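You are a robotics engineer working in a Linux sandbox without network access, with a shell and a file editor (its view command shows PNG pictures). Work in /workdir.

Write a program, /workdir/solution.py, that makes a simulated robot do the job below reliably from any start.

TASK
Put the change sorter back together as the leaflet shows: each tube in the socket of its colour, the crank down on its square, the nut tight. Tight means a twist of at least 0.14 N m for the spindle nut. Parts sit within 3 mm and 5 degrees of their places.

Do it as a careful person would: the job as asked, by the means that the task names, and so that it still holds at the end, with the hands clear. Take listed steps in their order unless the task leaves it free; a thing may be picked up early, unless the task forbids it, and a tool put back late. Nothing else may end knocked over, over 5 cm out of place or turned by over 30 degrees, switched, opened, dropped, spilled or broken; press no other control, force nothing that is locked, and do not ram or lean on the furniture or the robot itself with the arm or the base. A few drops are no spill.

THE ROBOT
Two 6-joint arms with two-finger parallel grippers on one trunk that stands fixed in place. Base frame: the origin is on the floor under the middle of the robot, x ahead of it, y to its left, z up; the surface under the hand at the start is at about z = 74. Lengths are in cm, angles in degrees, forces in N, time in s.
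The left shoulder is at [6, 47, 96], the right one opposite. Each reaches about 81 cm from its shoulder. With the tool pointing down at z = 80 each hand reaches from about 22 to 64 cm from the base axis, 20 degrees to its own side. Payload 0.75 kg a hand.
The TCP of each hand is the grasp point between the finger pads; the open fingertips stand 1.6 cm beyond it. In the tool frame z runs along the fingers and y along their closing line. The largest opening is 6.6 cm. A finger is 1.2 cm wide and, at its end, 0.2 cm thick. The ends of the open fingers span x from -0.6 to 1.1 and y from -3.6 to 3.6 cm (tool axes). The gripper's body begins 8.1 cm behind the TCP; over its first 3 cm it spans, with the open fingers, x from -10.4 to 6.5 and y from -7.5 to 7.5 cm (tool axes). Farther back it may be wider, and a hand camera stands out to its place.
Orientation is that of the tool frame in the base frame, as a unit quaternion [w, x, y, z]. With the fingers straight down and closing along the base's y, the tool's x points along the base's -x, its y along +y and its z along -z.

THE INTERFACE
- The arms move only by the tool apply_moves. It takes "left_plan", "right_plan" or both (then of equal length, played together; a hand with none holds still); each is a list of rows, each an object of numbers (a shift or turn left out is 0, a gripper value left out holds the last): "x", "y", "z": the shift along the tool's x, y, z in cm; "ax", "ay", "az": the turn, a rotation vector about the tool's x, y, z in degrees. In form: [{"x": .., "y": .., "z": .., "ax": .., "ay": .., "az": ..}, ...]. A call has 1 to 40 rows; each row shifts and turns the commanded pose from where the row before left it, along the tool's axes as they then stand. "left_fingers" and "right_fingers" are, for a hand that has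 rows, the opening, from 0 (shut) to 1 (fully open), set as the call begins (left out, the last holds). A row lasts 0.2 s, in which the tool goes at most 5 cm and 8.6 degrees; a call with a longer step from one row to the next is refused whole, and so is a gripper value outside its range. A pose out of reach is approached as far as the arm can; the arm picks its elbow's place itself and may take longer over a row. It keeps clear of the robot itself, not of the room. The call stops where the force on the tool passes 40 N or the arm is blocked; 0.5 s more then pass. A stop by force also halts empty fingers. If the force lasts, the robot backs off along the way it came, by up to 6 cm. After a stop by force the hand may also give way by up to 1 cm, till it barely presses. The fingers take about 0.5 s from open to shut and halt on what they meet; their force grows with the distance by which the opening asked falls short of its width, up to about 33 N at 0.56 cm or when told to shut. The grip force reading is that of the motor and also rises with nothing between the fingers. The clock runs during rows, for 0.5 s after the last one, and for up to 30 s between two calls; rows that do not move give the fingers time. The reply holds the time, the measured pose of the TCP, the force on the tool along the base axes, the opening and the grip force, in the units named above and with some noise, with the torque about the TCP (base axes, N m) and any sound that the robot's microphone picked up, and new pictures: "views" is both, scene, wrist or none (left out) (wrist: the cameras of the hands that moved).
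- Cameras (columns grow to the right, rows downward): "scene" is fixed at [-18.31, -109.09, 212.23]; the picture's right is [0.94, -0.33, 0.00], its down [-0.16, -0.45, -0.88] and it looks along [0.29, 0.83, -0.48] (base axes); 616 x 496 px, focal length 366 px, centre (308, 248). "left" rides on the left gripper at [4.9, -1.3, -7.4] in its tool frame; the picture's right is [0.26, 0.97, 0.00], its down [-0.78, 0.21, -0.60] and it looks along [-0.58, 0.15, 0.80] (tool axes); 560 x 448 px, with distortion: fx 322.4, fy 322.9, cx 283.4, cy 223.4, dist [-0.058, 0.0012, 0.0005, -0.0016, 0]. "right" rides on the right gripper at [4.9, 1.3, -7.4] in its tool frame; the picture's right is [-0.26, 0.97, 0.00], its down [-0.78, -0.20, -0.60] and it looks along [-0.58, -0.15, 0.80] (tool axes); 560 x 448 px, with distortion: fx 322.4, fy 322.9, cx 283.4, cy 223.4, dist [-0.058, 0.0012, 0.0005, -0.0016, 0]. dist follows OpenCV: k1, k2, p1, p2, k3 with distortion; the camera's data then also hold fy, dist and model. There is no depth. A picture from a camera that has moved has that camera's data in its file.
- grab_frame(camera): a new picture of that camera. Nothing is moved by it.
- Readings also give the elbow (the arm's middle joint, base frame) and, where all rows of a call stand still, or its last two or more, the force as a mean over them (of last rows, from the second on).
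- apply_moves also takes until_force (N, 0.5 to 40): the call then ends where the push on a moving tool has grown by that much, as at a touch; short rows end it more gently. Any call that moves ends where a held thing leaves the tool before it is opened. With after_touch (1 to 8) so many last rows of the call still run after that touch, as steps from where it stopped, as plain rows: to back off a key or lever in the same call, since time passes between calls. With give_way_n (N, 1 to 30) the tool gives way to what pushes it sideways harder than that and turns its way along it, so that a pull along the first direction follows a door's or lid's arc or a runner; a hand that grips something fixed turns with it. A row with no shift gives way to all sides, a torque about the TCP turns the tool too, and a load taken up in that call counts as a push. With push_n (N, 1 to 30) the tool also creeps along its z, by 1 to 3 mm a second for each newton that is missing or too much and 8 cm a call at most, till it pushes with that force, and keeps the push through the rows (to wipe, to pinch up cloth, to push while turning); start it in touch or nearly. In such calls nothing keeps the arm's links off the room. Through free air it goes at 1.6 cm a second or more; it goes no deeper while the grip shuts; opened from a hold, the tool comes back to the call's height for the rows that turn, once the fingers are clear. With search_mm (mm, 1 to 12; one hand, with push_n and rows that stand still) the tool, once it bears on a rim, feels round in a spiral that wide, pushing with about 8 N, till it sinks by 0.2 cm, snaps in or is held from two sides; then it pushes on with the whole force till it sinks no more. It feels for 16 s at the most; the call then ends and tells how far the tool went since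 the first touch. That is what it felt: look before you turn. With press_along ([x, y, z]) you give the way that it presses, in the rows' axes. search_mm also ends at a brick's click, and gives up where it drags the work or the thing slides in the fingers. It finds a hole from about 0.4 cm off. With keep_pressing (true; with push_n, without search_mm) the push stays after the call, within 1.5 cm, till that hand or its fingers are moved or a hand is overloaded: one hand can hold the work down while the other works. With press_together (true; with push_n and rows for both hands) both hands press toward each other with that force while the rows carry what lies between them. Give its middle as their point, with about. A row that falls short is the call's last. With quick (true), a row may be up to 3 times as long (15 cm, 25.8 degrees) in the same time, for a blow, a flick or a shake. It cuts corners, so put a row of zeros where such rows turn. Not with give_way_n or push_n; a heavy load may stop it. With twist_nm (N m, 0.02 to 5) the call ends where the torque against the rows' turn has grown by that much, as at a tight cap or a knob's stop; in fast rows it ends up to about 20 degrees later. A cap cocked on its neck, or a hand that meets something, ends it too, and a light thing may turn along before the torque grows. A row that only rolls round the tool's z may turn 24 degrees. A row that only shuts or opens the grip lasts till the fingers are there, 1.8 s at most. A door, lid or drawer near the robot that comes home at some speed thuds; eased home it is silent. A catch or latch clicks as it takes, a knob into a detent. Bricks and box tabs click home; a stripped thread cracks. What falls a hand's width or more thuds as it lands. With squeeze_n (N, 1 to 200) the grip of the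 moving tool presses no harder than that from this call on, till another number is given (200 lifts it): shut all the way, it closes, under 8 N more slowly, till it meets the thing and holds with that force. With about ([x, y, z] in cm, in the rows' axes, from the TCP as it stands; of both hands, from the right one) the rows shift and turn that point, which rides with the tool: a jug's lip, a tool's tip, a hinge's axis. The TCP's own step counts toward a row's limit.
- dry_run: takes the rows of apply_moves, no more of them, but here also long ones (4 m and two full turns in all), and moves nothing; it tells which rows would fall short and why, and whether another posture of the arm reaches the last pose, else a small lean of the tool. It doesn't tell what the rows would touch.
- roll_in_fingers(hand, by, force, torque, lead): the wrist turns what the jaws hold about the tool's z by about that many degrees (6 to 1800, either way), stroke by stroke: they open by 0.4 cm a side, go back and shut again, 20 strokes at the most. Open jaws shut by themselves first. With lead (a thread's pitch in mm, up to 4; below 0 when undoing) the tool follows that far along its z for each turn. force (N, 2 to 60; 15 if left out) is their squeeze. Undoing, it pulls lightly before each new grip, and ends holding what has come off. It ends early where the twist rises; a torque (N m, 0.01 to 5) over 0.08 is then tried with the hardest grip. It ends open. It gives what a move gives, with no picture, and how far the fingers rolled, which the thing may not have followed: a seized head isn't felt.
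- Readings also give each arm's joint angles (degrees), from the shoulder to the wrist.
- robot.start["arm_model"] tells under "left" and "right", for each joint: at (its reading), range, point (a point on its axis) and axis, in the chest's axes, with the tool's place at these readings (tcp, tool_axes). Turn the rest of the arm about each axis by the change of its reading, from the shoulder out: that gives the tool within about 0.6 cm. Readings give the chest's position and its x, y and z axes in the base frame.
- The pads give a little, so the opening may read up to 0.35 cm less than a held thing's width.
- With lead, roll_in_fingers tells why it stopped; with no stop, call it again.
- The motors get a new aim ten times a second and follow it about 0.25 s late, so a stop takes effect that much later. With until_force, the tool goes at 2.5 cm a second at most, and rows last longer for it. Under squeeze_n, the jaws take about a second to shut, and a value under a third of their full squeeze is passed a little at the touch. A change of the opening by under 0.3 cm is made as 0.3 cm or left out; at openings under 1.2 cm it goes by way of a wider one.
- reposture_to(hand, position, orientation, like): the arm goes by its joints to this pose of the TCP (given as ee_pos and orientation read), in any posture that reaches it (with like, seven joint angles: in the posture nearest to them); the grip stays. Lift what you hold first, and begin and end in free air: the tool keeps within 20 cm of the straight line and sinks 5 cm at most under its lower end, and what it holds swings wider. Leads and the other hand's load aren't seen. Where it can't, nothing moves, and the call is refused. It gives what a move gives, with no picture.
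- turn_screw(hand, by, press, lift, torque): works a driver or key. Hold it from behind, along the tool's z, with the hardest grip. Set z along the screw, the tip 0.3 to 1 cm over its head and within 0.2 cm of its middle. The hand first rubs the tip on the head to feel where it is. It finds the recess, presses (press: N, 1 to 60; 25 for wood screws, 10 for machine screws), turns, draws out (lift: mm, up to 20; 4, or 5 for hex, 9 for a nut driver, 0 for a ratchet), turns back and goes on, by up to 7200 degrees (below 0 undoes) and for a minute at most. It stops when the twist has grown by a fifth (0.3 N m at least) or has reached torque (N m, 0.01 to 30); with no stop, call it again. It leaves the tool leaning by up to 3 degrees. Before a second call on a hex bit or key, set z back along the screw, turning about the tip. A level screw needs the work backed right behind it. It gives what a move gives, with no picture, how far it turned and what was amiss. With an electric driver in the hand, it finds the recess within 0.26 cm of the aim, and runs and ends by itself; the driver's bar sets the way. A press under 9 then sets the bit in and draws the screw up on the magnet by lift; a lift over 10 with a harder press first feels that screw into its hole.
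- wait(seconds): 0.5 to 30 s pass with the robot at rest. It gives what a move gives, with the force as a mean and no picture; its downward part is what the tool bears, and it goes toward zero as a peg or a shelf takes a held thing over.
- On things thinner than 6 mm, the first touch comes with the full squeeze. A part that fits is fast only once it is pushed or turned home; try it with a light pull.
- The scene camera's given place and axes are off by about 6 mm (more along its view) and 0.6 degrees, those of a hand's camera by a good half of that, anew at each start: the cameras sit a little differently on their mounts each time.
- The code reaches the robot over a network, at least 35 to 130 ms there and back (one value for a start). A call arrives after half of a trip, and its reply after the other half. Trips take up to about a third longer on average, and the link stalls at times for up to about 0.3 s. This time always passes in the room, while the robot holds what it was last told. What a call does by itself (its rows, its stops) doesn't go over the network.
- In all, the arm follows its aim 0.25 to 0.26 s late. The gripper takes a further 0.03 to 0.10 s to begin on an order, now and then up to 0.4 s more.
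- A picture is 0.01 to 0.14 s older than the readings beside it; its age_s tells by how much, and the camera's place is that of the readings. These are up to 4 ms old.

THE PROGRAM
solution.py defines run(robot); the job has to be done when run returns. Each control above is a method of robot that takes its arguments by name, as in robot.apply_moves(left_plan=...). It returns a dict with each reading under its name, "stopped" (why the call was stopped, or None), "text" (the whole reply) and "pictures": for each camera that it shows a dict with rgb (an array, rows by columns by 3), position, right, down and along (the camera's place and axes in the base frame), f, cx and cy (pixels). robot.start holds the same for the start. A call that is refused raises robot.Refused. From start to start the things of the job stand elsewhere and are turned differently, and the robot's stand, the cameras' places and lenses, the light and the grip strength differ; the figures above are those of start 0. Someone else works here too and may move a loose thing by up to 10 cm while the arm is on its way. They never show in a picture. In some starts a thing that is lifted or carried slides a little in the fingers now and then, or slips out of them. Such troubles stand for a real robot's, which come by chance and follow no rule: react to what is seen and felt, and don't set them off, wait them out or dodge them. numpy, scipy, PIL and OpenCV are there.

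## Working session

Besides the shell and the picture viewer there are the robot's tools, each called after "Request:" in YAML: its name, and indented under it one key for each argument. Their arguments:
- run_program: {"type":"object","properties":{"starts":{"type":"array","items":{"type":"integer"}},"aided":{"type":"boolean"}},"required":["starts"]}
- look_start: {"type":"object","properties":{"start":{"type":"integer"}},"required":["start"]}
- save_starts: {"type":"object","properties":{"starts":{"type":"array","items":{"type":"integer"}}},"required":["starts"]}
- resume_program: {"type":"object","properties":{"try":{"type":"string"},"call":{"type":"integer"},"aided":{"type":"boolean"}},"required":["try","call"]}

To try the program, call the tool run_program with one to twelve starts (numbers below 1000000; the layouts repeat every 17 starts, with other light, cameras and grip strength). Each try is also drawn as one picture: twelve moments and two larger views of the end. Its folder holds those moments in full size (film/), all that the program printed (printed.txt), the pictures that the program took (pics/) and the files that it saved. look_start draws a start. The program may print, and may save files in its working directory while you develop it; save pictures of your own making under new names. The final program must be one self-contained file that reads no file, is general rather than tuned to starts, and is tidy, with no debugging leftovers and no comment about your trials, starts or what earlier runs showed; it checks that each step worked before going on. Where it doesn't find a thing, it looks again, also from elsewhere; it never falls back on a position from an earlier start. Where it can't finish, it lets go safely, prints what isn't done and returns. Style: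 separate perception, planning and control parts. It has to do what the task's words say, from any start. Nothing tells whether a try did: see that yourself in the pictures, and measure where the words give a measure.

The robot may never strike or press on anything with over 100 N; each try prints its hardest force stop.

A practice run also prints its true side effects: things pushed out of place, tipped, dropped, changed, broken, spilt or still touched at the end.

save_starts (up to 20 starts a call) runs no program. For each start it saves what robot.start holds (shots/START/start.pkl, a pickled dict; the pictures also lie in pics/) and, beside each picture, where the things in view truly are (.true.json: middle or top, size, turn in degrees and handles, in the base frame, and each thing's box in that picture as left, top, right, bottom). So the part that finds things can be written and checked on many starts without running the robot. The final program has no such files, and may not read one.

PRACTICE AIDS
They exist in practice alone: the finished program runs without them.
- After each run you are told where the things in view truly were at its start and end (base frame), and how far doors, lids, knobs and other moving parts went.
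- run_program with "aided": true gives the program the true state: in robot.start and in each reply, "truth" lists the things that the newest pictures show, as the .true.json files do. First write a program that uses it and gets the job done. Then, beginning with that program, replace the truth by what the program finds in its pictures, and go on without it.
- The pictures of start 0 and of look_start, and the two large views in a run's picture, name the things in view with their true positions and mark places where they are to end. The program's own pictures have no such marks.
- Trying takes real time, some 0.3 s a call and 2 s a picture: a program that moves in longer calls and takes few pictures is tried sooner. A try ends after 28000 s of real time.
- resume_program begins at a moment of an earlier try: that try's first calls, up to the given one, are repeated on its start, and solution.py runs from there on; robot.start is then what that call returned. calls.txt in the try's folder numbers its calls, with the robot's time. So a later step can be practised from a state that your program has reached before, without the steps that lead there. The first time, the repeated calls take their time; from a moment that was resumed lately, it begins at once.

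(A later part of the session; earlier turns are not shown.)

```bash
cd /workdir; ls; wc -l src/*.py; ls dev runs | head -150
```

```text
dev
pics
runs
shots
solution.py
src
src_old1
src_old2
src_old3
src_old4
src_old5
src_old6
src_old7
src_old8
start0
v
   223 src/a_geometry.py
   216 src/b_parts.py
   166 src/c_robot.py
   244 src/d_perception.py
   522 src/d_world.py
   409 src/e_planning.py
   120 src/f_control.py
   188 src/g_workbench.py
   202 src/h_delivery.py
   190 src/i_tightening.py
   354 src/j_assembly.py
  2834 total
run 039: crank play +-4.5..5.3 deg -> Centring step added; rec.pkl files >40MB were lost in a restart
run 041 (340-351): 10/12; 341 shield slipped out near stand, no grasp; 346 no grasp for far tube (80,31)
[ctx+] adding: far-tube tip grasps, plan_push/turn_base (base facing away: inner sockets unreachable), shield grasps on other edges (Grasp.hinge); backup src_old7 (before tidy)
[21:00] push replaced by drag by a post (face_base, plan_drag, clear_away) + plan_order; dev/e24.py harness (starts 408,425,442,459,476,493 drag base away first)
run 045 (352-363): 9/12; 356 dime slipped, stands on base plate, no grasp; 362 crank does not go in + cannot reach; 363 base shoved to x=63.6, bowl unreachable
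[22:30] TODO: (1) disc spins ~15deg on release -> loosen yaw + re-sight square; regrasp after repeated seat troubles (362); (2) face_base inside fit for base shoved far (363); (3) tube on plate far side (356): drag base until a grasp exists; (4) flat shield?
dev:
b1.py
b2.py
b3.py
b4.py
b5.py
ba.py
base_fit.pkl
base_fit2.pkl
bench_survey.py
bmodel.py
c1.py
c2.py
c3.py
c4.py
cal.py
cal2.py
calls.py
camu.py
carry.py
crop.py
crop2.py
d1.py
d2.py
d3.py
e1.py
e10.py
e11.py
e12.py
e13.py
e14.py
e15.py
e16.py
e17.py
e18.py
e19.py
e2.py
e20.py
e21.py
e22.py
e23.py
e24.py
e3.py
e4.py
e5.py
e6.py
e7.py
e8.py
e9.py
edges.py
exlib.py
f1.py
f2.py
final.py
fing.pkl
fit_bowl.pkl
fit_crank.pkl
fit_disc.pkl
fit_nut.pkl
fit_rail.pkl
fit_shield.pkl
fit_stand.pkl
fit_tube.pkl
g1.py
g2.py
hsv.pkl
hsv2.pkl
k1.py
k2.py
k3.py
k4.py
k5.py
k6.py
landstat.py
lay.py
lib.py
mk.sh
mkcp.py
ml.py
mont.py
p1.py
p2.py
p3.py
p3r.py
p4.py
p5.py
pmodel.py
r_base.py
r_shield.py
rec.py
refit.py
replay.py
s1.py
s2.py
s3.py
s4.npy
s4.py
s5.py
slides.py
sm.sh
sub.py
t2.py
t_discyaw.py
t_drag.py
t_fall.py
t_find.py
t_map.py
t_map2.py
t_new.py
t_nut.py
t_plan.py
t_plate.py
t_plate2.py
t_search.py
t_square.py
t_syn.py
t_tab.py
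t_tmp.py
trk.py
v1.py
v2.py
v3.py
v4.py
w1.py
w2.py

runs:
002_start0
003_start0
004_start2
005_start7
006_start8
007_start1
007_start3
008_start1
008_start3
009_start7
010_start7
012_start17
012_start18
013_start19
013_start20
013_start21
013_start22
013_start23
013_start24
013_start25
013_start26
014_start27
014_start28
```

```bash
cd /workdir; cat src/j_assembly.py
```

```text
# =============================================================================
# Control: the steps of the job
# =============================================================================

class Assembly:
    """Takes each part to its seat, in the leaflet's order."""

    ATTEMPTS, TRIES_TO_A_GRASP = 16, 3
    SHIELD_TIPS = np.arange(-48, 49, 6)

    def __init__(self, bench):
        self.bench, self.world = bench, bench.world

    def prepare(self):
        for arm in self.bench.arms.values():
            arm.take_over()
        self.bench.look(*HANDS)
        self.bench.survey(least_views=6)
        self.bench.front = min(self.bench.points_on(name, 200)[:, 0].min() for name in PARTS)

    def is_seated(self, name, seat):
        """Whether a part is, as last seen, down on a seat all round."""
        if not (self.world.knows(name) and self.world.knows(seat.host)) or self.world.holders[name] in HANDS:
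            return False
        part, offset = PARTS[name], inverse(seat.pose) @ self.world.pose(name, seat.host)
        offset = shift(z=np.clip(-offset[2, 3], 0, seat.thread)) @ offset
        level = part.key[1][2]
        points = [(0, 0, level), *product(*zip(part.shape.low[:2], part.shape.high[:2]), [level])]
        moves = transform(offset, np.array(points)) - points
        return (np.abs(moves[:, 2]).max() < 0.4 and np.linalg.norm(moves[0]) < 0.5
                and abs(wrap(yaw_of(offset), seat.turns)) < 10)

    def plan(self, name):
        """The transfer that takes a part to its seat, or nearer to it."""
        bench, world, seat = self.bench, self.world, SEATS[name]
        part, pose, obstacles = PARTS[name], world.pose(name), bench.obstacles(without=[name])
        linkages, fallen = world.linkages.values(), lean_of(pose) > FALLEN
        any_way = part._replace(grasps=[*part.grasps, *part.righting.grasps])
        if name == 'disc':
            seat = looking_ahead(linkages, world.pose(seat.host), seat, PARTS['crank'], SEATS['crank'])
        task = pose, world.pose(seat.host), seat, obstacles
        if name == 'shield':
            task = linkages, any_way if fallen else part, *task, self.SHIELD_TIPS
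            direct = plan_transfer(*task)
            if direct.cost < 25:
                return direct
            best = cheapest([direct, plan_passing(*task)])
            if best.hand is None and fallen:
                return plan_transfer(*task[:3], world.pose('stand'), STAND_SEAT, *task[5:])
            return best
        direct = plan_transfer(linkages, part, *task)
        if direct.cost < 9 and not fallen:
            return direct
        detour = NO_TRANSFER if fallen else plan_relay(linkages, part, *task, bench.random)
        if detour.hand is None and (fallen or direct.hand is None):
            detour = plan_righting(linkages, any_way, pose, obstacles, bench.random)
        return detour if detour.cost + 3 * (not fallen) < direct.cost else direct

    def take_hold(self, name, transfer):
        """Shuts the fingers on a part; returns its pose in the hand."""
        bench, world, hand, grasp = self.bench, self.world, transfer.hand, transfer.grasp
        arm, linkage, holder = bench.arms[hand], world.linkages[hand], world.holders[name]
        note('pick', name, hand, transfer.cost, 'lean %.0f tip %.0f' % (180 - lean_of(grasp.pose), transfer.tip), transfer.seat and transfer.seat.host)

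        def taken():
            return world.pose(name) @ transfer.offset @ tipping(grasp, transfer.tip)

        def tool(back):
            return taken() @ grasp.pose @ shift(z=-back)

        postures = linkage.solve(np.array([tool(APPROACH), tool(0)]))
        if holder not in HANDS:
            bench.make_way(hand, postures)
        if not bench.travel(hand, postures[0], grasp.opening, holder not in HANDS):
            raise Trouble(f'no way to the {name}')
        if name not in bench.look(hand):
            bench.vision.misses[name] += 1
            raise Trouble(f'the {name} is not where it was')
        if np.isinf(station_costs(linkage, [grasp], taken()[None], LIFT, bench.obstacles(without=[name]), leeway=0.2)):
            raise Trouble(f'the {name} has been moved')
        bench.glide(hand, tool(3.5))
        bench.look(hand)
        if bench.vision.misses[name]:
            raise Trouble(f'the {name} is not where it was')
        bench.settle(hand, tool(1.0), 0.15, tries=2)
        bench.glide(hand, tool(0), 0.4, learn=False)
        miss = pose_twist(inverse(world.pose(hand)) @ tool(0)) * [1, 0, 1, 0, 1, 0]
        if transfer.tip:
            if lean_of(world.pose(name)) > FALLEN:
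                arm.shut(10)
            x, y, z = ((world.pose(name) @ transfer.offset - taken()) @ grasp.hinge)[:3, 3]
            bench.glide(hand, shift(x, y, max(z, 0)) @ tool(0), 0.5, learn=False)
        arm.shut()
        note('grip', name, arm.opening, grasp.width, miss)
        if not max(grasp.width - 0.6, 0.08) < arm.opening < grasp.width + 0.35:
            bench.vision.misses[name] += 1
            raise Trouble(f'the fingers missed the {name}')
        return twist_pose(miss) @ inverse(grasp.pose)

    def pick(self, name, transfer):
        """Takes hold of a part and lifts it clear."""
        bench, world, hand, grasp = self.bench, self.world, transfer.hand, transfer.grasp
        holder = world.holders[name]
        world.put(name, hand, self.take_hold(name, transfer), 0)
        pivot = adjoint(shift(*grasp.pose[:3, 3]))
        world.loosen(name, world.play(name, 0.15, 0.04) + pivot @ covariance(0, (0, 0, PARTS[name].swivel)) @ pivot.T)
        if holder in HANDS:
            bench.arms[holder].set_fingers(grasp.opening)
            bench.back_off(holder)
        else:
            way = world.pose(name) @ grasp.hinge if transfer.tip else np.eye(4)
            bench.glide(hand, shift(*LIFT * way[:3, 2]) @ world.pose(hand), 1.0)
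        bench.look(hand)

    def pass_on(self, name, meeting, transfer):
        """Holds a part out at this pose, where the other hand takes it."""
        giver = self.world.holders[name]
        if not self.bench.travel(giver, self.world.linkages[giver].solve(meeting @ self.world.pose(giver, name))):
            raise Trouble(f'no way to pass the {name} on')
        self.bench.look(giver)
        self.pick(name, transfer)

    def deliver(self, name, seat):
        """Takes a held part to a seat; if its grasp is no good for that, back to the table."""
        delivery = Delivery(self.bench, name, seat)
        if np.isinf(delivery.cost):
            delivery = Delivery(self.bench, name, self.parking(name))
        delivery.approach()
        checkpoint('hover ' + name)
        try:
            delivery.insert()
        except Trouble as trouble:
            note('trouble in seat', trouble)
            if self.grips(delivery.hand, name):
                delivery.rise_to(rise_over(delivery.seat))
                raise
        delivery.release()
        self.confirm(delivery)

    def confirm(self, delivery):
        """Looks, if need be from several sides, whether a part has gone into its place."""
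        bench, name = self.bench, delivery.name
        seen = name in bench.look(*delivery.cameras)
        for hand in (delivery.hand, OTHER_HAND[delivery.hand], delivery.hand):
            note('released', name, seen, pose_twist(delivery.offset()), self.is_seated(name, delivery.seat))
            if seen and (delivery.seat.host == 'table' or self.is_seated(name, delivery.seat)):
                return
            delivery.expect(0.5)
            seen = bench.inspect(hand, name)
        if not seen:
            bench.vision.lose(name)

    def parking(self, name):
        """A seat where a held part can be left."""
        if name == 'shield':
            return STAND_SEAT
        part, obstacles = PARTS[name], self.bench.obstacles(without=[name])
        seats = table_seats(part, (*part.righting.tilts, *part.righting.sides), obstacles, self.bench.random, 20)
        linkage = self.world.linkages[self.world.holders[name]]
        parked = plan_set_down(linkage, grasp_on(self.world, name), seats, obstacles)
        if np.isinf(parked.cost):
            raise Trouble(f'no room to set the {name} down')
        return parked.seat

    def grips(self, hand, name):
        thinnest = min(grasp.width for grasp in (*PARTS[name].grasps, *PARTS[name].righting.grasps))
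        return self.bench.arms[hand].opening > max(thinnest - 0.6, 0.08)

    def recover(self):
        """Brings the hands, and what is known of them, back to a safe state."""
        bench, world = self.bench, self.world
        for hand, arm in bench.arms.items():
            arm.hold()
            for name in bench.held(hand):
                if not self.grips(hand, name):
                    bench.vision.lose(name)
            room = bench.obstacles().arm_clearance(world.linkages[hand], arm.joints, bench.carried(hand))
            if room < 1.5 and not bench.held(hand):
                arm.set_fingers(min(arm.opening + 1.0, FULL_OPENING))
                bench.back_off(hand)

    def drag(self, drag):
        """Draws the base along by one of its posts."""
        bench, world, hand = self.bench, self.world, drag.transfer.hand
        bench.make_way(hand, world.linkages[hand].solve(drag.places @ drag.transfer.grasp.pose))
        self.take_hold('base', drag.transfer)
        grip = world.pose(hand, 'base')
        try:
            if gap(world.pose('base'), drag.places[0])[0] > 0.8:
                raise Trouble('the base has been moved')
            tools = world.pose('base') @ inverse(drag.places[0]) @ drag.places @ grip
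            bench.arms[hand].follow(bench.reach(hand, tools), learn=False)
            note('dragged', pose_twist(inverse(tools[-1]) @ world.pose(hand)), bench.arms[hand].reply[hand + '_force'])
            bench.glide(hand, world.pose(hand), learn=False)
        finally:
            world.put('base', 'table', upright(world.pose(hand) @ inverse(grip)), on_table(1.0, 5))
            bench.arms[hand].set_fingers(drag.transfer.grasp.opening)
            bench.back_off(hand)
        if not bench.inspect(hand, 'base'):
            bench.vision.lose('base')
        note('base', world.knows('base') and pose_twist(inverse(drag.places[-1]) @ world.pose('base')))

    def clear_away(self, name, places):
        """Moves a part to a spot on the table that the base does not pass on its way through these places."""
        obstacles = self.bench.obstacles(without=[name])
        # Hung under the table, the base takes up the spots and hinders no hand.
        obstacles.bodies += [(PARTS['base'].shape, place @ DOWN) for place in places[::-3]]
        transfer = plan_righting(self.world.linkages.values(), PARTS[name], self.world.pose(name),
                                 obstacles, self.bench.random)
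        if transfer.hand is None:
            raise Trouble(f'no room for the {name}')
        self.pick(name, transfer)
        self.deliver(name, transfer.seat)

    def load(self):
        """The base and the parts on it, by name, as bodies in its frame."""
        return {name: (PARTS[name].shape, self.world.pose(name, 'base')) for name in self.world.parts()
                if 'base' in (name, self.world.holders[name])}

    def move_base(self, ease):
        """Draws the base nearer and round if this measure of its pose is below 0."""
        bench, world = self.bench, self.world
        for _ in range(self.ATTEMPTS):
            try:
                bench.survey()
                note('facing', world.pose('base')[:2, 3], yaw_of(world.pose('base')), ease(world.pose('base')))
                if ease(world.pose('base')) > 0:
                    return
                for name in bench.held('left') + bench.held('right'):
                    self.deliver(name, self.parking(name))
                bench.survey()
                load = self.load()
                loose = {name: (PARTS[name].shape, world.pose(name)) for name in SEATS if name not in (*load, 'shield')}
                drag = plan_drag(world.linkages.values(), world.pose('base'), ease, load.values(), loose,
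                                 bench.obstacles(without=[*load, *loose]))
                if drag.places is None:
                    return
                if drag.blockers:
                    self.clear_away(drag.blockers[0], drag.places)
                else:
                    self.drag(drag)
            except Trouble as trouble:
                print(f'While moving the base: {trouble}.')
                note('trouble', trouble)
                self.recover()

    def bring_within_reach(self, name):
        """Looks again at a part that offers no grasp and, if it lies on the base, moves the base for it."""
        bench, world, part = self.bench, self.world, PARTS[name]
        if not bench.inspect('left' if world.pose(name)[1, 3] > 0 else 'right', name):
            return
        middle = transform(world.pose(name, 'base'), part.shape.centre[None])[0]
        if (np.abs(middle) < PARTS['base'].shape.high).all() and 'rail' not in bench.vision.fitted:
            world.hand_over(name, 'base', 0)
            others = Obstacles(0, [body for other, body in self.load().items() if other != name])
            self.move_base(ease_of_rider(world.linkages.values(), part, world.pose(name, 'base'), others))

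    def find_square(self):
        """Looks how the disc stands, since it turns freely on the spindle."""
        bench, world = self.bench, self.world
        points = transform(world.pose('disc'), HUB_SQUARE.samples)
        hands = sorted(HANDS, key=lambda hand: np.linalg.norm(world.pose(hand)[:3, 3] - points[0]))
        for hand, may_stay in zip([*hands[:1], *hands], (True, False, False)):
            if bench.view(hand, points, np.ones(len(points)), NEAR_VIEW._replace(may_stay=may_stay)):
                bench.look(hand)
                if bench.vision.find_square(bench.pictures[0]):
                    return

    def fit(self, name):
        """Works on a part, from wherever it is found to be, until it is seen in its seat."""
        bench, world, seat, tries = self.bench, self.world, SEATS[name], 0
        for _ in range(self.ATTEMPTS):
            try:
                bench.survey()
                if self.is_seated(name, SEATS[name]):
                    world.hand_over(name, SEATS[name].host, 0)
                    if SEATS[name].thread:
                        Tightening(bench).run()
                    bench.vision.fitted[name] = world.pose(name, 'base')
                    return
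                if name in TUBES:
                    self.move_base(ease_of_seats)
                if world.holders[name] not in HANDS:
                    if name == 'crank':
                        self.find_square()
                    transfer = self.plan(name)
                    if transfer.hand is None:
                        self.bring_within_reach(name)
                        raise Trouble('there was no grasp for it')
                    seat, tries = transfer.seat, 0
                    self.pick(name, transfer)
                    if transfer.passing:
                        self.pass_on(name, *transfer.passing)
                tries += 1
                self.deliver(name, seat if tries <= self.TRIES_TO_A_GRASP else self.parking(name))
            except Trouble as trouble:
                print(f'While fitting the {name}: {trouble}.')
                note('trouble', trouble)
                self.recover()
        raise Defeat(f'the {name} could not be fitted')

    def centre_crank(self):
        """Puts the crank square on the disc again if it has been turned since it was fitted."""
        turned = yaw_of(inverse(self.bench.vision.fitted['crank']) @ self.world.pose('crank', 'base'))
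        note('crank turned', turned)
        for _ in range(3 if abs(turned) > 2 else 0):
            try:
                self.bench.survey()
                return Centring(self.bench).run()
            except Trouble as trouble:
                print(f'While centring the crank: {trouble}.')
                self.recover()

    def withdraw(self):
        """Sets down what the hands still hold, and takes them clear of the work."""
        self.bench.wary = False
        for _ in range(3):
            try:
                self.recover()
                for hand in HANDS:
                    for name in self.bench.held(hand):
                        self.deliver(name, self.parking(name))
                if all([self.bench.rest(hand) for hand in HANDS]):
                    return
            except Trouble as trouble:
                print(f'While clearing the hands: {trouble}.')

    def run(self):
        """Does the job as far as it can; returns the parts that are not fitted."""
        pending = list(SEATS)
        try:
            self.prepare()
            checkpoint('surveyed')
            self.move_base(ease_of_seats)
            pending[:len(TUBES)] = plan_order(self.world.linkages.values(), self.world.pose('base'))
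            for name in list(pending):
                self.fit(name)
                pending.remove(name)
                checkpoint('done ' + name)
            self.centre_crank()
            for hand in HANDS:
                self.bench.inspect(hand, 'base')
        except (Trouble, Defeat) as reason:
            print(f'Stopped: {reason}.')
        self.withdraw()
        return [name for name, seat in SEATS.items()
                if name in pending or self.bench.vision.misses[name] > 2 or not self.is_seated(name, seat)]


def run(robot):
    undone = Assembly(Workbench(robot)).run()
    print('Not done: ' + ', '.join(undone) + '.' if undone else 'The change sorter is together and its nut is tight.')
```

```bash
cd /workdir; cat src/e_planning.py
```

```text
# =============================================================================
# Planning
# =============================================================================

APPROACH = 7.0      # how far behind a grasp the hand stops to look
LIFT = 4.0          # how far a part is lifted from where it stood
HOVER = 1.2         # how far above its first touch a part is held to be looked at
OPEN_ROOM = 2.2     # how far from everything a hand stays while it travels
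STROKE_WORTH = 800  # the cost of a stroke, times its span

# The spans of distance, and of angle from the vertical, from which to look.
ViewStyle = namedtuple('ViewStyle', 'distances slants may_stay')
SURVEY_VIEW = ViewStyle((38, 46), (0, 30), False)
CLOSE_VIEW = ViewStyle((22, 36), (5, 35), False)
SEARCH_VIEW = ViewStyle((28, 40), (20, 45), False)
SIDE_VIEW = ViewStyle((20, 42), (35, 75), True)
NEAR_VIEW = ViewStyle((15, 21), (25, 50), True)

# offset: how the part's frame is turned, by its symmetry, for the grasp; tip: how far the part is tipped into it;
# passing: a pose in the air, and the transfer by which the other hand takes the part on from there.
Transfer = namedtuple('Transfer', 'cost hand grasp offset tip seat passing',
                      defaults=[None, None, np.eye(4), 0, None, None])
NO_TRANSFER = Transfer(np.inf)
# transfer: the hand and its grasp on a post; places: the poses that the base takes; blockers: the parts in its way.
Drag = namedtuple('Drag', 'transfer places blockers')


class Obstacles:
    """The table, and the bodies and balls that a hand has to keep clear of.

    table is the level of its top, and front the least x to which it is known to reach.
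    """

    def __init__(self, table, bodies, balls=None, front=-np.inf):
        self.table, self.bodies, self.balls, self.front = table, bodies, balls, front

    def clearance(self, centres, radii):
        """Least gap, up to 3 cm, that each set of balls leaves to the obstacles."""
        points = centres.reshape(-1, 3)
        radii = np.broadcast_to(radii, centres.shape[:-1]).ravel()
        gaps = np.minimum(points[:, 2] - self.table + 0.4 - radii, 3.0)
        for shape, pose in self.bodies:
            local = transform(inverse(pose), points)
            near = np.flatnonzero(((local > shape.low - 3 - radii[:, None])
                                   & (local < shape.high + 3 + radii[:, None])).all(1))
            gaps[near] = np.minimum(gaps[near], shape.distance(local[near]) - radii[near])
        if self.balls is not None:
            for centre, radius in zip(*self.balls):
                gaps = np.minimum(gaps, np.linalg.norm(points - centre, axis=1) - radii - radius - 3.0)
        return gaps.reshape(centres.shape[:-1]).min(-1)

    def hides(self, points, eye):
        """Which of the points something hides from the eye."""
        rays = unit(eye - points)
        hidden = np.zeros(len(points), bool)
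        for shape, pose in self.bodies:
            local = transform(inverse(pose), np.vstack([points + 0.5 * rays, eye]))
            hidden |= shape.hides(local[:-1], local[-1])
        if self.balls is not None:
            offsets = self.balls[0][:, None] - points
            along = np.clip((offsets * rays).sum(2), 0, np.linalg.norm(eye - points, axis=1))
            misses = np.linalg.norm(offsets - along[..., None] * rays, axis=2)
            hidden |= (misses < self.balls[1][:, None] + 0.4).any(0)
        return hidden

    def arm_clearance(self, linkage, joints, carried):
        return self.clearance(*linkage.balls(joints, carried))


def equivalents(pose, period):
    """The pose turned about its z by each multiple of the period."""
    return pose @ turn('z', np.arange(0, 360, period))


def station_costs(linkage, grasps, poses, rise, obstacles=None, letting_go=False, leeway=0.0):
    """Cost of each grasp (rows) on a part at each pose (columns), with the way to and from it.

    It is high near the ends of the arm's reach and near obstacles, and infinite beyond the leeway.
    """
    tools = poses[None] @ np.array([grasp.pose for grasp in grasps])[:, None]
    joints = linkage.solve(np.array([tools, tools @ shift(z=-2.5), tools @ shift(z=-APPROACH), shift(z=rise) @ tools]))
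    margin = np.minimum(joint_margin(joints) + 10 * leeway, 2 * (spare_reach(joints) + leeway))
    costs = np.where(margin > 0.3, 12 / (np.maximum(margin, 0) + 1) + (joints[..., 3] / 90) ** 2, np.inf).max(0)
    if obstacles is not None:
        openings = np.array([release_opening(grasp.width) if letting_go else grasp.opening for grasp in grasps])
        for opening in np.unique(openings):
            chosen = np.isfinite(costs) & (openings == opening)[:, None]
            room = obstacles.arm_clearance(linkage, joints[:, chosen], hand_balls(opening)).min(0)
            costs[chosen] += np.where(room + leeway > 0.02, 4 * np.maximum(1 - room / 0.8, 0) ** 2, np.inf)
    return costs


def release_opening(width):
    return max(width + 0.6, 1.3)


def rise_over(seat):
    """How far above its place a part is held to be looked at."""
    return max([ledge.height for ledge in seat.ledges], default=0) + HOVER


def seat_costs(linkage, grasps, host, seat, obstacles=None, leeway=0.0):
    """Cost of each grasp (rows) at each of a seat's equal places (columns).

    Also the span of the clockwise stroke that is best made from there, which is none without a thread.
    """
    lowest = seat.slide - seat.thread
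    targets = equivalents(host @ seat.pose @ shift(z=lowest), seat.turns) @ seat.stance
    costs = station_costs(linkage, grasps, targets, rise_over(seat) - lowest, obstacles, True, leeway)
    if not seat.thread:
        return costs + seat.awkwardness, np.zeros_like(costs)
    spans = np.arange(0, 181, seat.turns)
    worst = np.maximum.accumulate([np.roll(costs, span // seat.turns, 1) for span in spans])[spans >= 40]
    totals = STROKE_WORTH / spans[spans >= 40, None, None] + 2 * worst
    return totals.min(0), spans[spans >= 40][totals.argmin(0)]


def looking_ahead(linkages, host, seat, next_part, next_seat):
    """The seat, with the cost of each of its equal places for the part that goes onto this one."""
    costs = np.array([min(seat_costs(linkage, next_part.grasps, place, next_seat)[0].min() for linkage in linkages)
                      for place in equivalents(host @ seat.pose, seat.turns)]).clip(0, 20)
    return seat._replace(awkwardness=costs - costs.min())


def cheapest(transfers):
    return min([NO_TRANSFER, *transfers], key=lambda transfer: transfer.cost)


def tipping(grasp, tips):
    """How a part turns between the pads of a grasp as it is tipped by this angle, or by each of these."""
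    level = (inverse(grasp.hinge) @ grasp.pose @ shift(z=0.6))[2, 3]
    return grasp.hinge @ about((0, 0, level), turn('x', tips)) @ inverse(grasp.hinge)


def plan_picks(linkage, part, pose, obstacles, tips=(0,)):
    """The ways, best first, in which a hand can pick a part up, tipping it by one of the tips."""
    offsets, picks = equivalents(np.eye(4), part.symmetry), []
    tipped = [grasp._replace(pose=turned @ grasp.pose) for grasp in part.grasps for turned in tipping(grasp, tips)]
    costs = station_costs(linkage, tipped, pose @ offsets, LIFT, obstacles).reshape(-1, len(tips), len(offsets))
    for grasp, table in zip(part.grasps, costs + np.abs(tips)[:, None] / 2):
        i, j = np.unravel_index(table.argmin(), table.shape)
        if np.isfinite(table[i, j]):
            picks.append(Transfer(table[i, j] / 2 + grasp.cost, linkage.hand, grasp, offsets[j], tips[i]))
    return sorted(picks, key=lambda pick: pick.cost)


def plan_transfer(linkages, part, pose, host, seat, obstacles, tips=(0,)):
    """The best hand and grasp to take a part from its pose to a seat."""
    transfers = []
    for linkage in linkages:
        picks = plan_picks(linkage, part, pose, obstacles, tips)
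        if picks:
            costs = seat_costs(linkage, [pick.grasp for pick in picks], host, seat, obstacles)[0].min(1)
            transfers += [pick._replace(cost=pick.cost + cost, seat=seat) for pick, cost in zip(picks, costs)]
    return cheapest(transfers)


def hand_gaps(first, second):
    """The gap that two hands leave between them, for each first (rows) and each second grasp (columns)."""
    balls = hand_balls(3.0, coarse=True)
    these, those = (transform(np.array([grasp.pose for grasp in grasps]), balls[:, :3]) for grasps in (first, second))
    return np.array([(np.linalg.norm(those[:, :, None] - centres, axis=3) - balls[:, 3:] - balls[:, 3]).min((1, 2))
                     for centres in these])


def plan_passing(linkages, part, pose, host, seat, obstacles, tips=(0,)):
    """A transfer in which one hand picks a part up and passes it to the other."""
    meetings = np.concatenate([equivalents(shift(x, y, obstacles.table + 17 + abs(tilt) / 18), ROUND) @ turn('y', tilt)
                               for x, y, tilt in product((24, 30), (-8, 0, 8), (0, 90, -90))])
    transfers = []
    for giver, taker in permutations(linkages):
        picks = plan_picks(giver, part, pose, obstacles, tips)
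        ends = seat_costs(taker, part.grasps, host, seat, obstacles)[0].min(1) + [grasp.cost for grasp in part.grasps]
        gives, takes = [pick.grasp for pick in picks], [grasp for grasp, end in zip(part.grasps, ends) if end < np.inf]
        if not (gives and takes):
            continue
        giving = station_costs(giver, gives, meetings, 0) + [[pick.cost] for pick in picks] + lean_of(meetings) / 15
        taking = station_costs(taker, takes, meetings, LIFT) + ends[ends < np.inf, None]
        pairs = np.argwhere(hand_gaps(gives, takes) > 3.0)
        totals = giving[pairs[:, 0]] + taking[pairs[:, 1]]
        for pair, k in zip(*np.unravel_index(np.argsort(totals, None)[:600], totals.shape)):
            i, j = pairs[pair]
            held = giver.solve(meetings[k] @ gives[i].pose)
            beside = Obstacles(obstacles.table, obstacles.bodies, giver.balls(held, hand_balls(0, coarse=True)))
            coming = taker.solve(meetings[k] @ takes[j].pose @ shift(z=-APPROACH))
            if (beside.arm_clearance(taker, coming, hand_balls(takes[j].opening)) > OPEN_ROOM + 0.4
                    and obstacles.clearance(transform(meetings[k], part.shape.samples), 0) > OPEN_ROOM + 0.6):
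                second = Transfer(0, taker.hand, takes[j], seat=seat)
                transfers.append(picks[i]._replace(cost=totals[pair, k], seat=seat, passing=(meetings[k], second)))
                break
    return cheapest(transfers)


def free_spots(part, obstacles, random):
    """Poses on the table, in its frame and in no order, where a part can stand with room all round."""
    spots = np.array([(x, y, 0) for x in np.arange(max(obstacles.front + 3, 27), 58, 2) for y in range(-42, 43, 2)])
    extent = np.linalg.norm(part.shape.samples[:, :2], axis=1).max()
    room = Obstacles(0, obstacles.bodies).clearance((spots + [0, 0, obstacles.table + 1])[:, None], extent)
    return shift(*random.permutation(spots[room > np.interp(extent, [3, 7], [2.9, 1.2])]).T)


def plan_relay(linkages, part, pose, host, seat, obstacles, random):
    """A transfer to a spot on the table from which a second one reaches the seat."""
    table, spots = shift(z=obstacles.table), free_spots(part, obstacles, random)
    between_arms = sorted(spots[35:], key=lambda spot: spot[0, 3] + 1.2 * abs(spot[1, 3]))[:70:2]
    spots = equivalents(np.reshape([*spots[:35], *between_arms], (-1, 1, 4, 4)), ROUND)
    legs = np.full((2, spots.shape[0] * spots.shape[1]), np.inf)
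    for linkage in linkages:
        ends = (station_costs(linkage, part.grasps, equivalents(pose, part.symmetry), LIFT, obstacles),
                seat_costs(linkage, part.grasps, host, seat, obstacles)[0])
        for leg, end in zip(legs, ends):
            costs = end.min(1) + [grasp.cost for grasp in part.grasps]
            chosen = [i for i in np.argsort(costs)[:40] if np.isfinite(costs[i])]
            if chosen:
                middle = station_costs(linkage, [part.grasps[i] for i in chosen], table @ np.concatenate(spots), LIFT)
                np.minimum(leg, (middle + costs[chosen, None]).min(0), out=leg)
    totals = legs.reshape(2, len(spots), -1, part.symmetry // ROUND).min(2).sum(0)
    best = NO_TRANSFER
    for i in np.argsort(totals.min(1))[:12]:
        spot = spots[i, totals[i].argmin()]
        first = plan_transfer(linkages, part, pose, table, Seat('table', spot, part.symmetry), obstacles)
        cost = max(first.cost, plan_transfer(linkages, part, table @ spot, host, seat, obstacles).cost)
        if cost < best.cost:
            best = first._replace(cost=cost)
    return best


def table_seats(part, tilts, obstacles, random, count):
    """Seats at so many free spots of the table, turned every way, for a part at each of the tilts."""
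    spots = np.concatenate(equivalents(free_spots(part, obstacles, random)[:count, None], 30))
    return [Seat('table', spot, 360, stance=stance) for stance, spot in product(part.shape.resting(tilts), spots)]


def plan_set_down(linkage, grasp, seats, obstacles):
    """The best of these seats on the table for a part that is held by this grasp."""
    if not seats:
        return NO_TRANSFER
    places = shift(z=obstacles.table) @ np.array([seat.pose @ seat.stance for seat in seats])
    costs = station_costs(linkage, [grasp], places, LIFT, obstacles, True)[0] + lean_of(places) / 15
    return Transfer(costs.min(), linkage.hand, grasp, seat=seats[costs.argmin()])


def plan_righting(linkages, part, pose, obstacles, random):
    """A transfer that sets a fallen part on its foot or, failing that, lays it so that the next one can."""
    def laying(pose, seats):
        transfers = []
        for linkage in linkages:
            for pick in plan_picks(linkage, part, pose, obstacles)[:24]:
                end = plan_set_down(linkage, pick.grasp, seats, obstacles)
                transfers.append(pick._replace(cost=pick.cost + end.cost, seat=end.seat))
        return cheapest(transfers)

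    footings = table_seats(part, part.righting.tilts, obstacles, random, 8)
    best = laying(pose, footings)
    sides = table_seats(part, part.righting.sides, obstacles, random, 20) if best.cost > 15 else []
    for _ in range(8 if sides else 0):
        turning = laying(pose, [sides[i] for i in random.permutation(len(sides))[:12]])
        if turning.hand:
            then = laying(shift(z=obstacles.table) @ turning.seat.pose @ turning.seat.stance, footings)
            best = cheapest([best, turning._replace(cost=turning.cost + then.cost)])
    return best


def plan_order(linkages, pose):
    """The tubes in the order in which they are best set into a base at this pose: the most hemmed in first."""
    def strain(name):
        bodies = [(PARTS[other].shape, pose @ SEATS[other].pose) for other in waiting if other != name]
        grasps, obstacles = PARTS[name].grasps, Obstacles(pose[2, 3], [*bodies, (PARTS['base'].shape, pose)])
        costs = [seat_costs(linkage, grasps, pose, SEATS[name], obstacles)[0].min(1) for linkage in linkages]
        return max(np.add(costs, [grasp.cost for grasp in grasps]).min(), 6)

    waiting, order = list(TUBES), []
    while waiting:
        order.insert(0, min(reversed(waiting), key=strain))
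        waiting.remove(order[0])
    return order


def ease_of_seats(pose):
    """How easily the arms reach the seats of a base at this pose: below 0 if it is too far off or faces away."""
    facing = abs(wrap(yaw_of(pose) - 90)) - np.interp(pose[0, 3], [30, 42, 50, 58], [-60, 0, 48, 72])
    return min(facing / 15, (58.5 - pose[0, 3]) / 4)


def ease_of_rider(linkages, part, pose, obstacles):
    """The same measure for a part that lies on the base, with its pose and the obstacles in the base's frame."""
    grasps = []
    for grasp in (*part.grasps, *part.righting.grasps):
        tools, balls = equivalents(pose, part.symmetry) @ grasp.pose, hand_balls(grasp.opening)
        room = obstacles.clearance(transform(tools, balls[:, :3]), balls[:, 3])
        grasps += [grasp._replace(pose=tool) for tool in tools[room > 0.12]]

    def ease(base):
        costs = [station_costs(linkage, grasps, base[None], LIFT).min() for linkage in linkages if grasps]
        return min(ease_of_seats(base) + 0.5, 2 - min(costs, default=np.inf) / 4)

    return ease


def dragged(pose, post, step, ease):
    """The poses of the base as a post is drawn along by such steps, until the ease reaches 1; or None."""
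    places = [pose]
    while ease(places[-1]) < 1:
        if len(places) > 24:
            return None
        lever = places[-1][:3, :3] @ post
        angle = np.degrees(np.cross(lever, step)[2] / (FOOT_CIRCLE ** 2 + lever @ lever))
        places.append(shift(*step) @ about(places[-1][:3, 3] + lever, turn('z', angle)) @ places[-1])
    return np.array(places)


def plan_drag(linkages, pose, ease, load, loose, obstacles):
    """The best way to draw the base within reach by a post.

    load holds the bodies that go along, in the base's frame, and loose, by name, those that could make way.
    """
    def is_in_way(body):
        gaps = Obstacles(0, [body]).clearance(transform(places, rim), 0)
        return gaps.min() < min(gaps[0], 1.5) - 0.3

    rim = PARTS['base'].shape.samples[PARTS['base'].shape.samples[:, 2] < POST_TOP]
    drags = [Drag(NO_TRANSFER, None, [])]
    for (post, grasps), heading in product(POST_GRASPS.items(), range(90, 271, 15)):
        places = dragged(pose, post, turn('z', heading)[:3, 0], ease)
        if places is None or any(map(is_in_way, obstacles.bodies)):
            continue
        blockers = [name for name, body in loose.items() if is_in_way(body)]
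        staying = [*obstacles.bodies, *(body for name, body in loose.items() if name not in blockers)]
        for linkage in linkages:
            costs = np.array([grasp.cost + len(places) / 2 + 12 * len(blockers) for grasp in grasps])
            for place in places[[0, len(places) // 2, -1]]:
                around = Obstacles(obstacles.table, [*staying, *((shape, place @ local) for shape, local in load)])
                costs += station_costs(linkage, grasps, place[None], 0, around)[:, 0] / 3
            drags.append(Drag(Transfer(costs.min(), linkage.hand, grasps[costs.argmin()]), places, blockers))
    return min(drags, key=lambda drag: drag.transfer.cost)


def plan_route(linkage, start, goal, carried, obstacles):
    """Way points in joint angles that lead clear of the obstacles to the goal, or None."""
    def room(first, second):
        return obstacles.arm_clearance(linkage, linkage.line(first, second, 1.5, 5.0), carried).min()

    def gateways(joints):
        """Postures in the open that are easily reached from this one."""
        tool, here = linkage.tool(joints), obstacles.arm_clearance(linkage, joints, carried)
        inward = unit(SHOULDER[linkage.hand][:2] - tool[:2, 3])
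        options = linkage.solve(np.array([shift(*(back * inward), up) @ tool @ shift(z=-draw)
                                          for up, back, draw in product((0, 3, 7, 12, 18, 26), (0, 7, 16), (0, 6))]))
        options[0] = joints
        options = options[joint_margin(options) > min(joint_margin(joints) - 0.1, 1)]
        options = options[obstacles.arm_clearance(linkage, options, carried) > OPEN_ROOM + 0.2]
        return [option for option in options if room(joints, option) > min(here - 0.35, 1.5)]

    def effort(route):
        """How far the joints go, and how far the tool gets above the table and towards its edge."""
        stops = np.array([start, *route, goal])
        x, _, z = linkage.tool(np.linspace(stops[:-1], stops[1:], 4))[..., :3, 3].T
        return (np.linalg.norm(np.diff(stops, axis=0)[:, :5], axis=1).sum()
                + 2 * z.mean() + 15 * np.maximum(obstacles.front + 7 - x, 0).mean())

    routes = sorted(map(list, product(gateways(start), gateways(goal))), key=effort)
    routes = routes[:20] + routes[20::5] + [[out, resting_joints(linkage), into] for out, into in routes[::11]]
    for route in routes:
        if all(room(first, second) > OPEN_ROOM for first, second in zip(route, route[1:])):
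            return route + [goal]
    return None


def resting_joints(linkage):
    return linkage.solve(shift(24, 48 * SIDE[linkage.hand], 108) @ DOWN)


def plan_view(linkage, joints, lens, points, weights, style, obstacles, random, across=None):
    """Joint angles, best first, at which the hand's camera sees the most of the points.

    With across, the place of another camera, views that cross its line of sight are preferred.
    """
    count, middle = 5000, np.average(points, 0, weights)
    aims = points[random.choice(len(points), count, p=weights / weights.sum())]
    aims += random.uniform(0, 1, (count, 1)) * (middle - aims)
    cameras = (shift(*aims.T) @ turn('z', random.uniform(0, 360, count))
               @ turn('y', 180 - random.uniform(*style.slants, count))
               @ turn('z', random.uniform(0, 360, count))
               @ shift(z=-random.uniform(*style.distances, count))
               @ turn('x', random.uniform(-18, 4, count)))
    mount = CAMERA_MOUNT[linkage.hand]
    angles = linkage.solve(cameras @ inverse(mount))
    usable = (joint_margin(angles) > 8) & (cameras[:, 0, 3] > 22) & (np.abs(cameras[:, 1, 3]) < 58)
    usable[usable] = obstacles.arm_clearance(linkage, angles[usable], hand_balls(FULL_OPENING)) > 2.9
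    angles = angles[usable]
    if style.may_stay and obstacles.arm_clearance(linkage, joints, hand_balls(FULL_OPENING)) > 2.0:
        angles = np.vstack([angles, joints])
    cameras = linkage.tool(angles) @ mount

    sights = cameras[:, None, :3, 3] - points
    ranges = np.linalg.norm(sights, axis=2)
    slants = np.degrees(np.arccos(sights[..., 2] / ranges))
    fingers = lens.cover([(inverse(mount), FULL_OPENING)], 12)
    worth = (weights * lens.sees(transform(inverse(cameras), points), fingers, 15)
             * np.minimum(style.distances[0] / ranges, 1) * (slants < style.slants[1] + 18))
    travel = np.abs(angles - joints).max(1, initial=0)
    ease = np.where(travel > 0, 1 - travel / 500, 1.2)
    if across is not None:
        crossing = np.cross(unit(cameras[:, :3, 3] - middle), unit(across - middle))
        ease *= 0.3 + np.linalg.norm(crossing, axis=1)
    scores = {i: ease[i] * (worth[i] * ~obstacles.hides(points, cameras[i, :3, 3])).sum()
              for i in np.argsort(-worth.sum(1) * ease)[:60]}
    return [angles[i] for i in sorted(scores, key=scores.get, reverse=True)[:6]]
```

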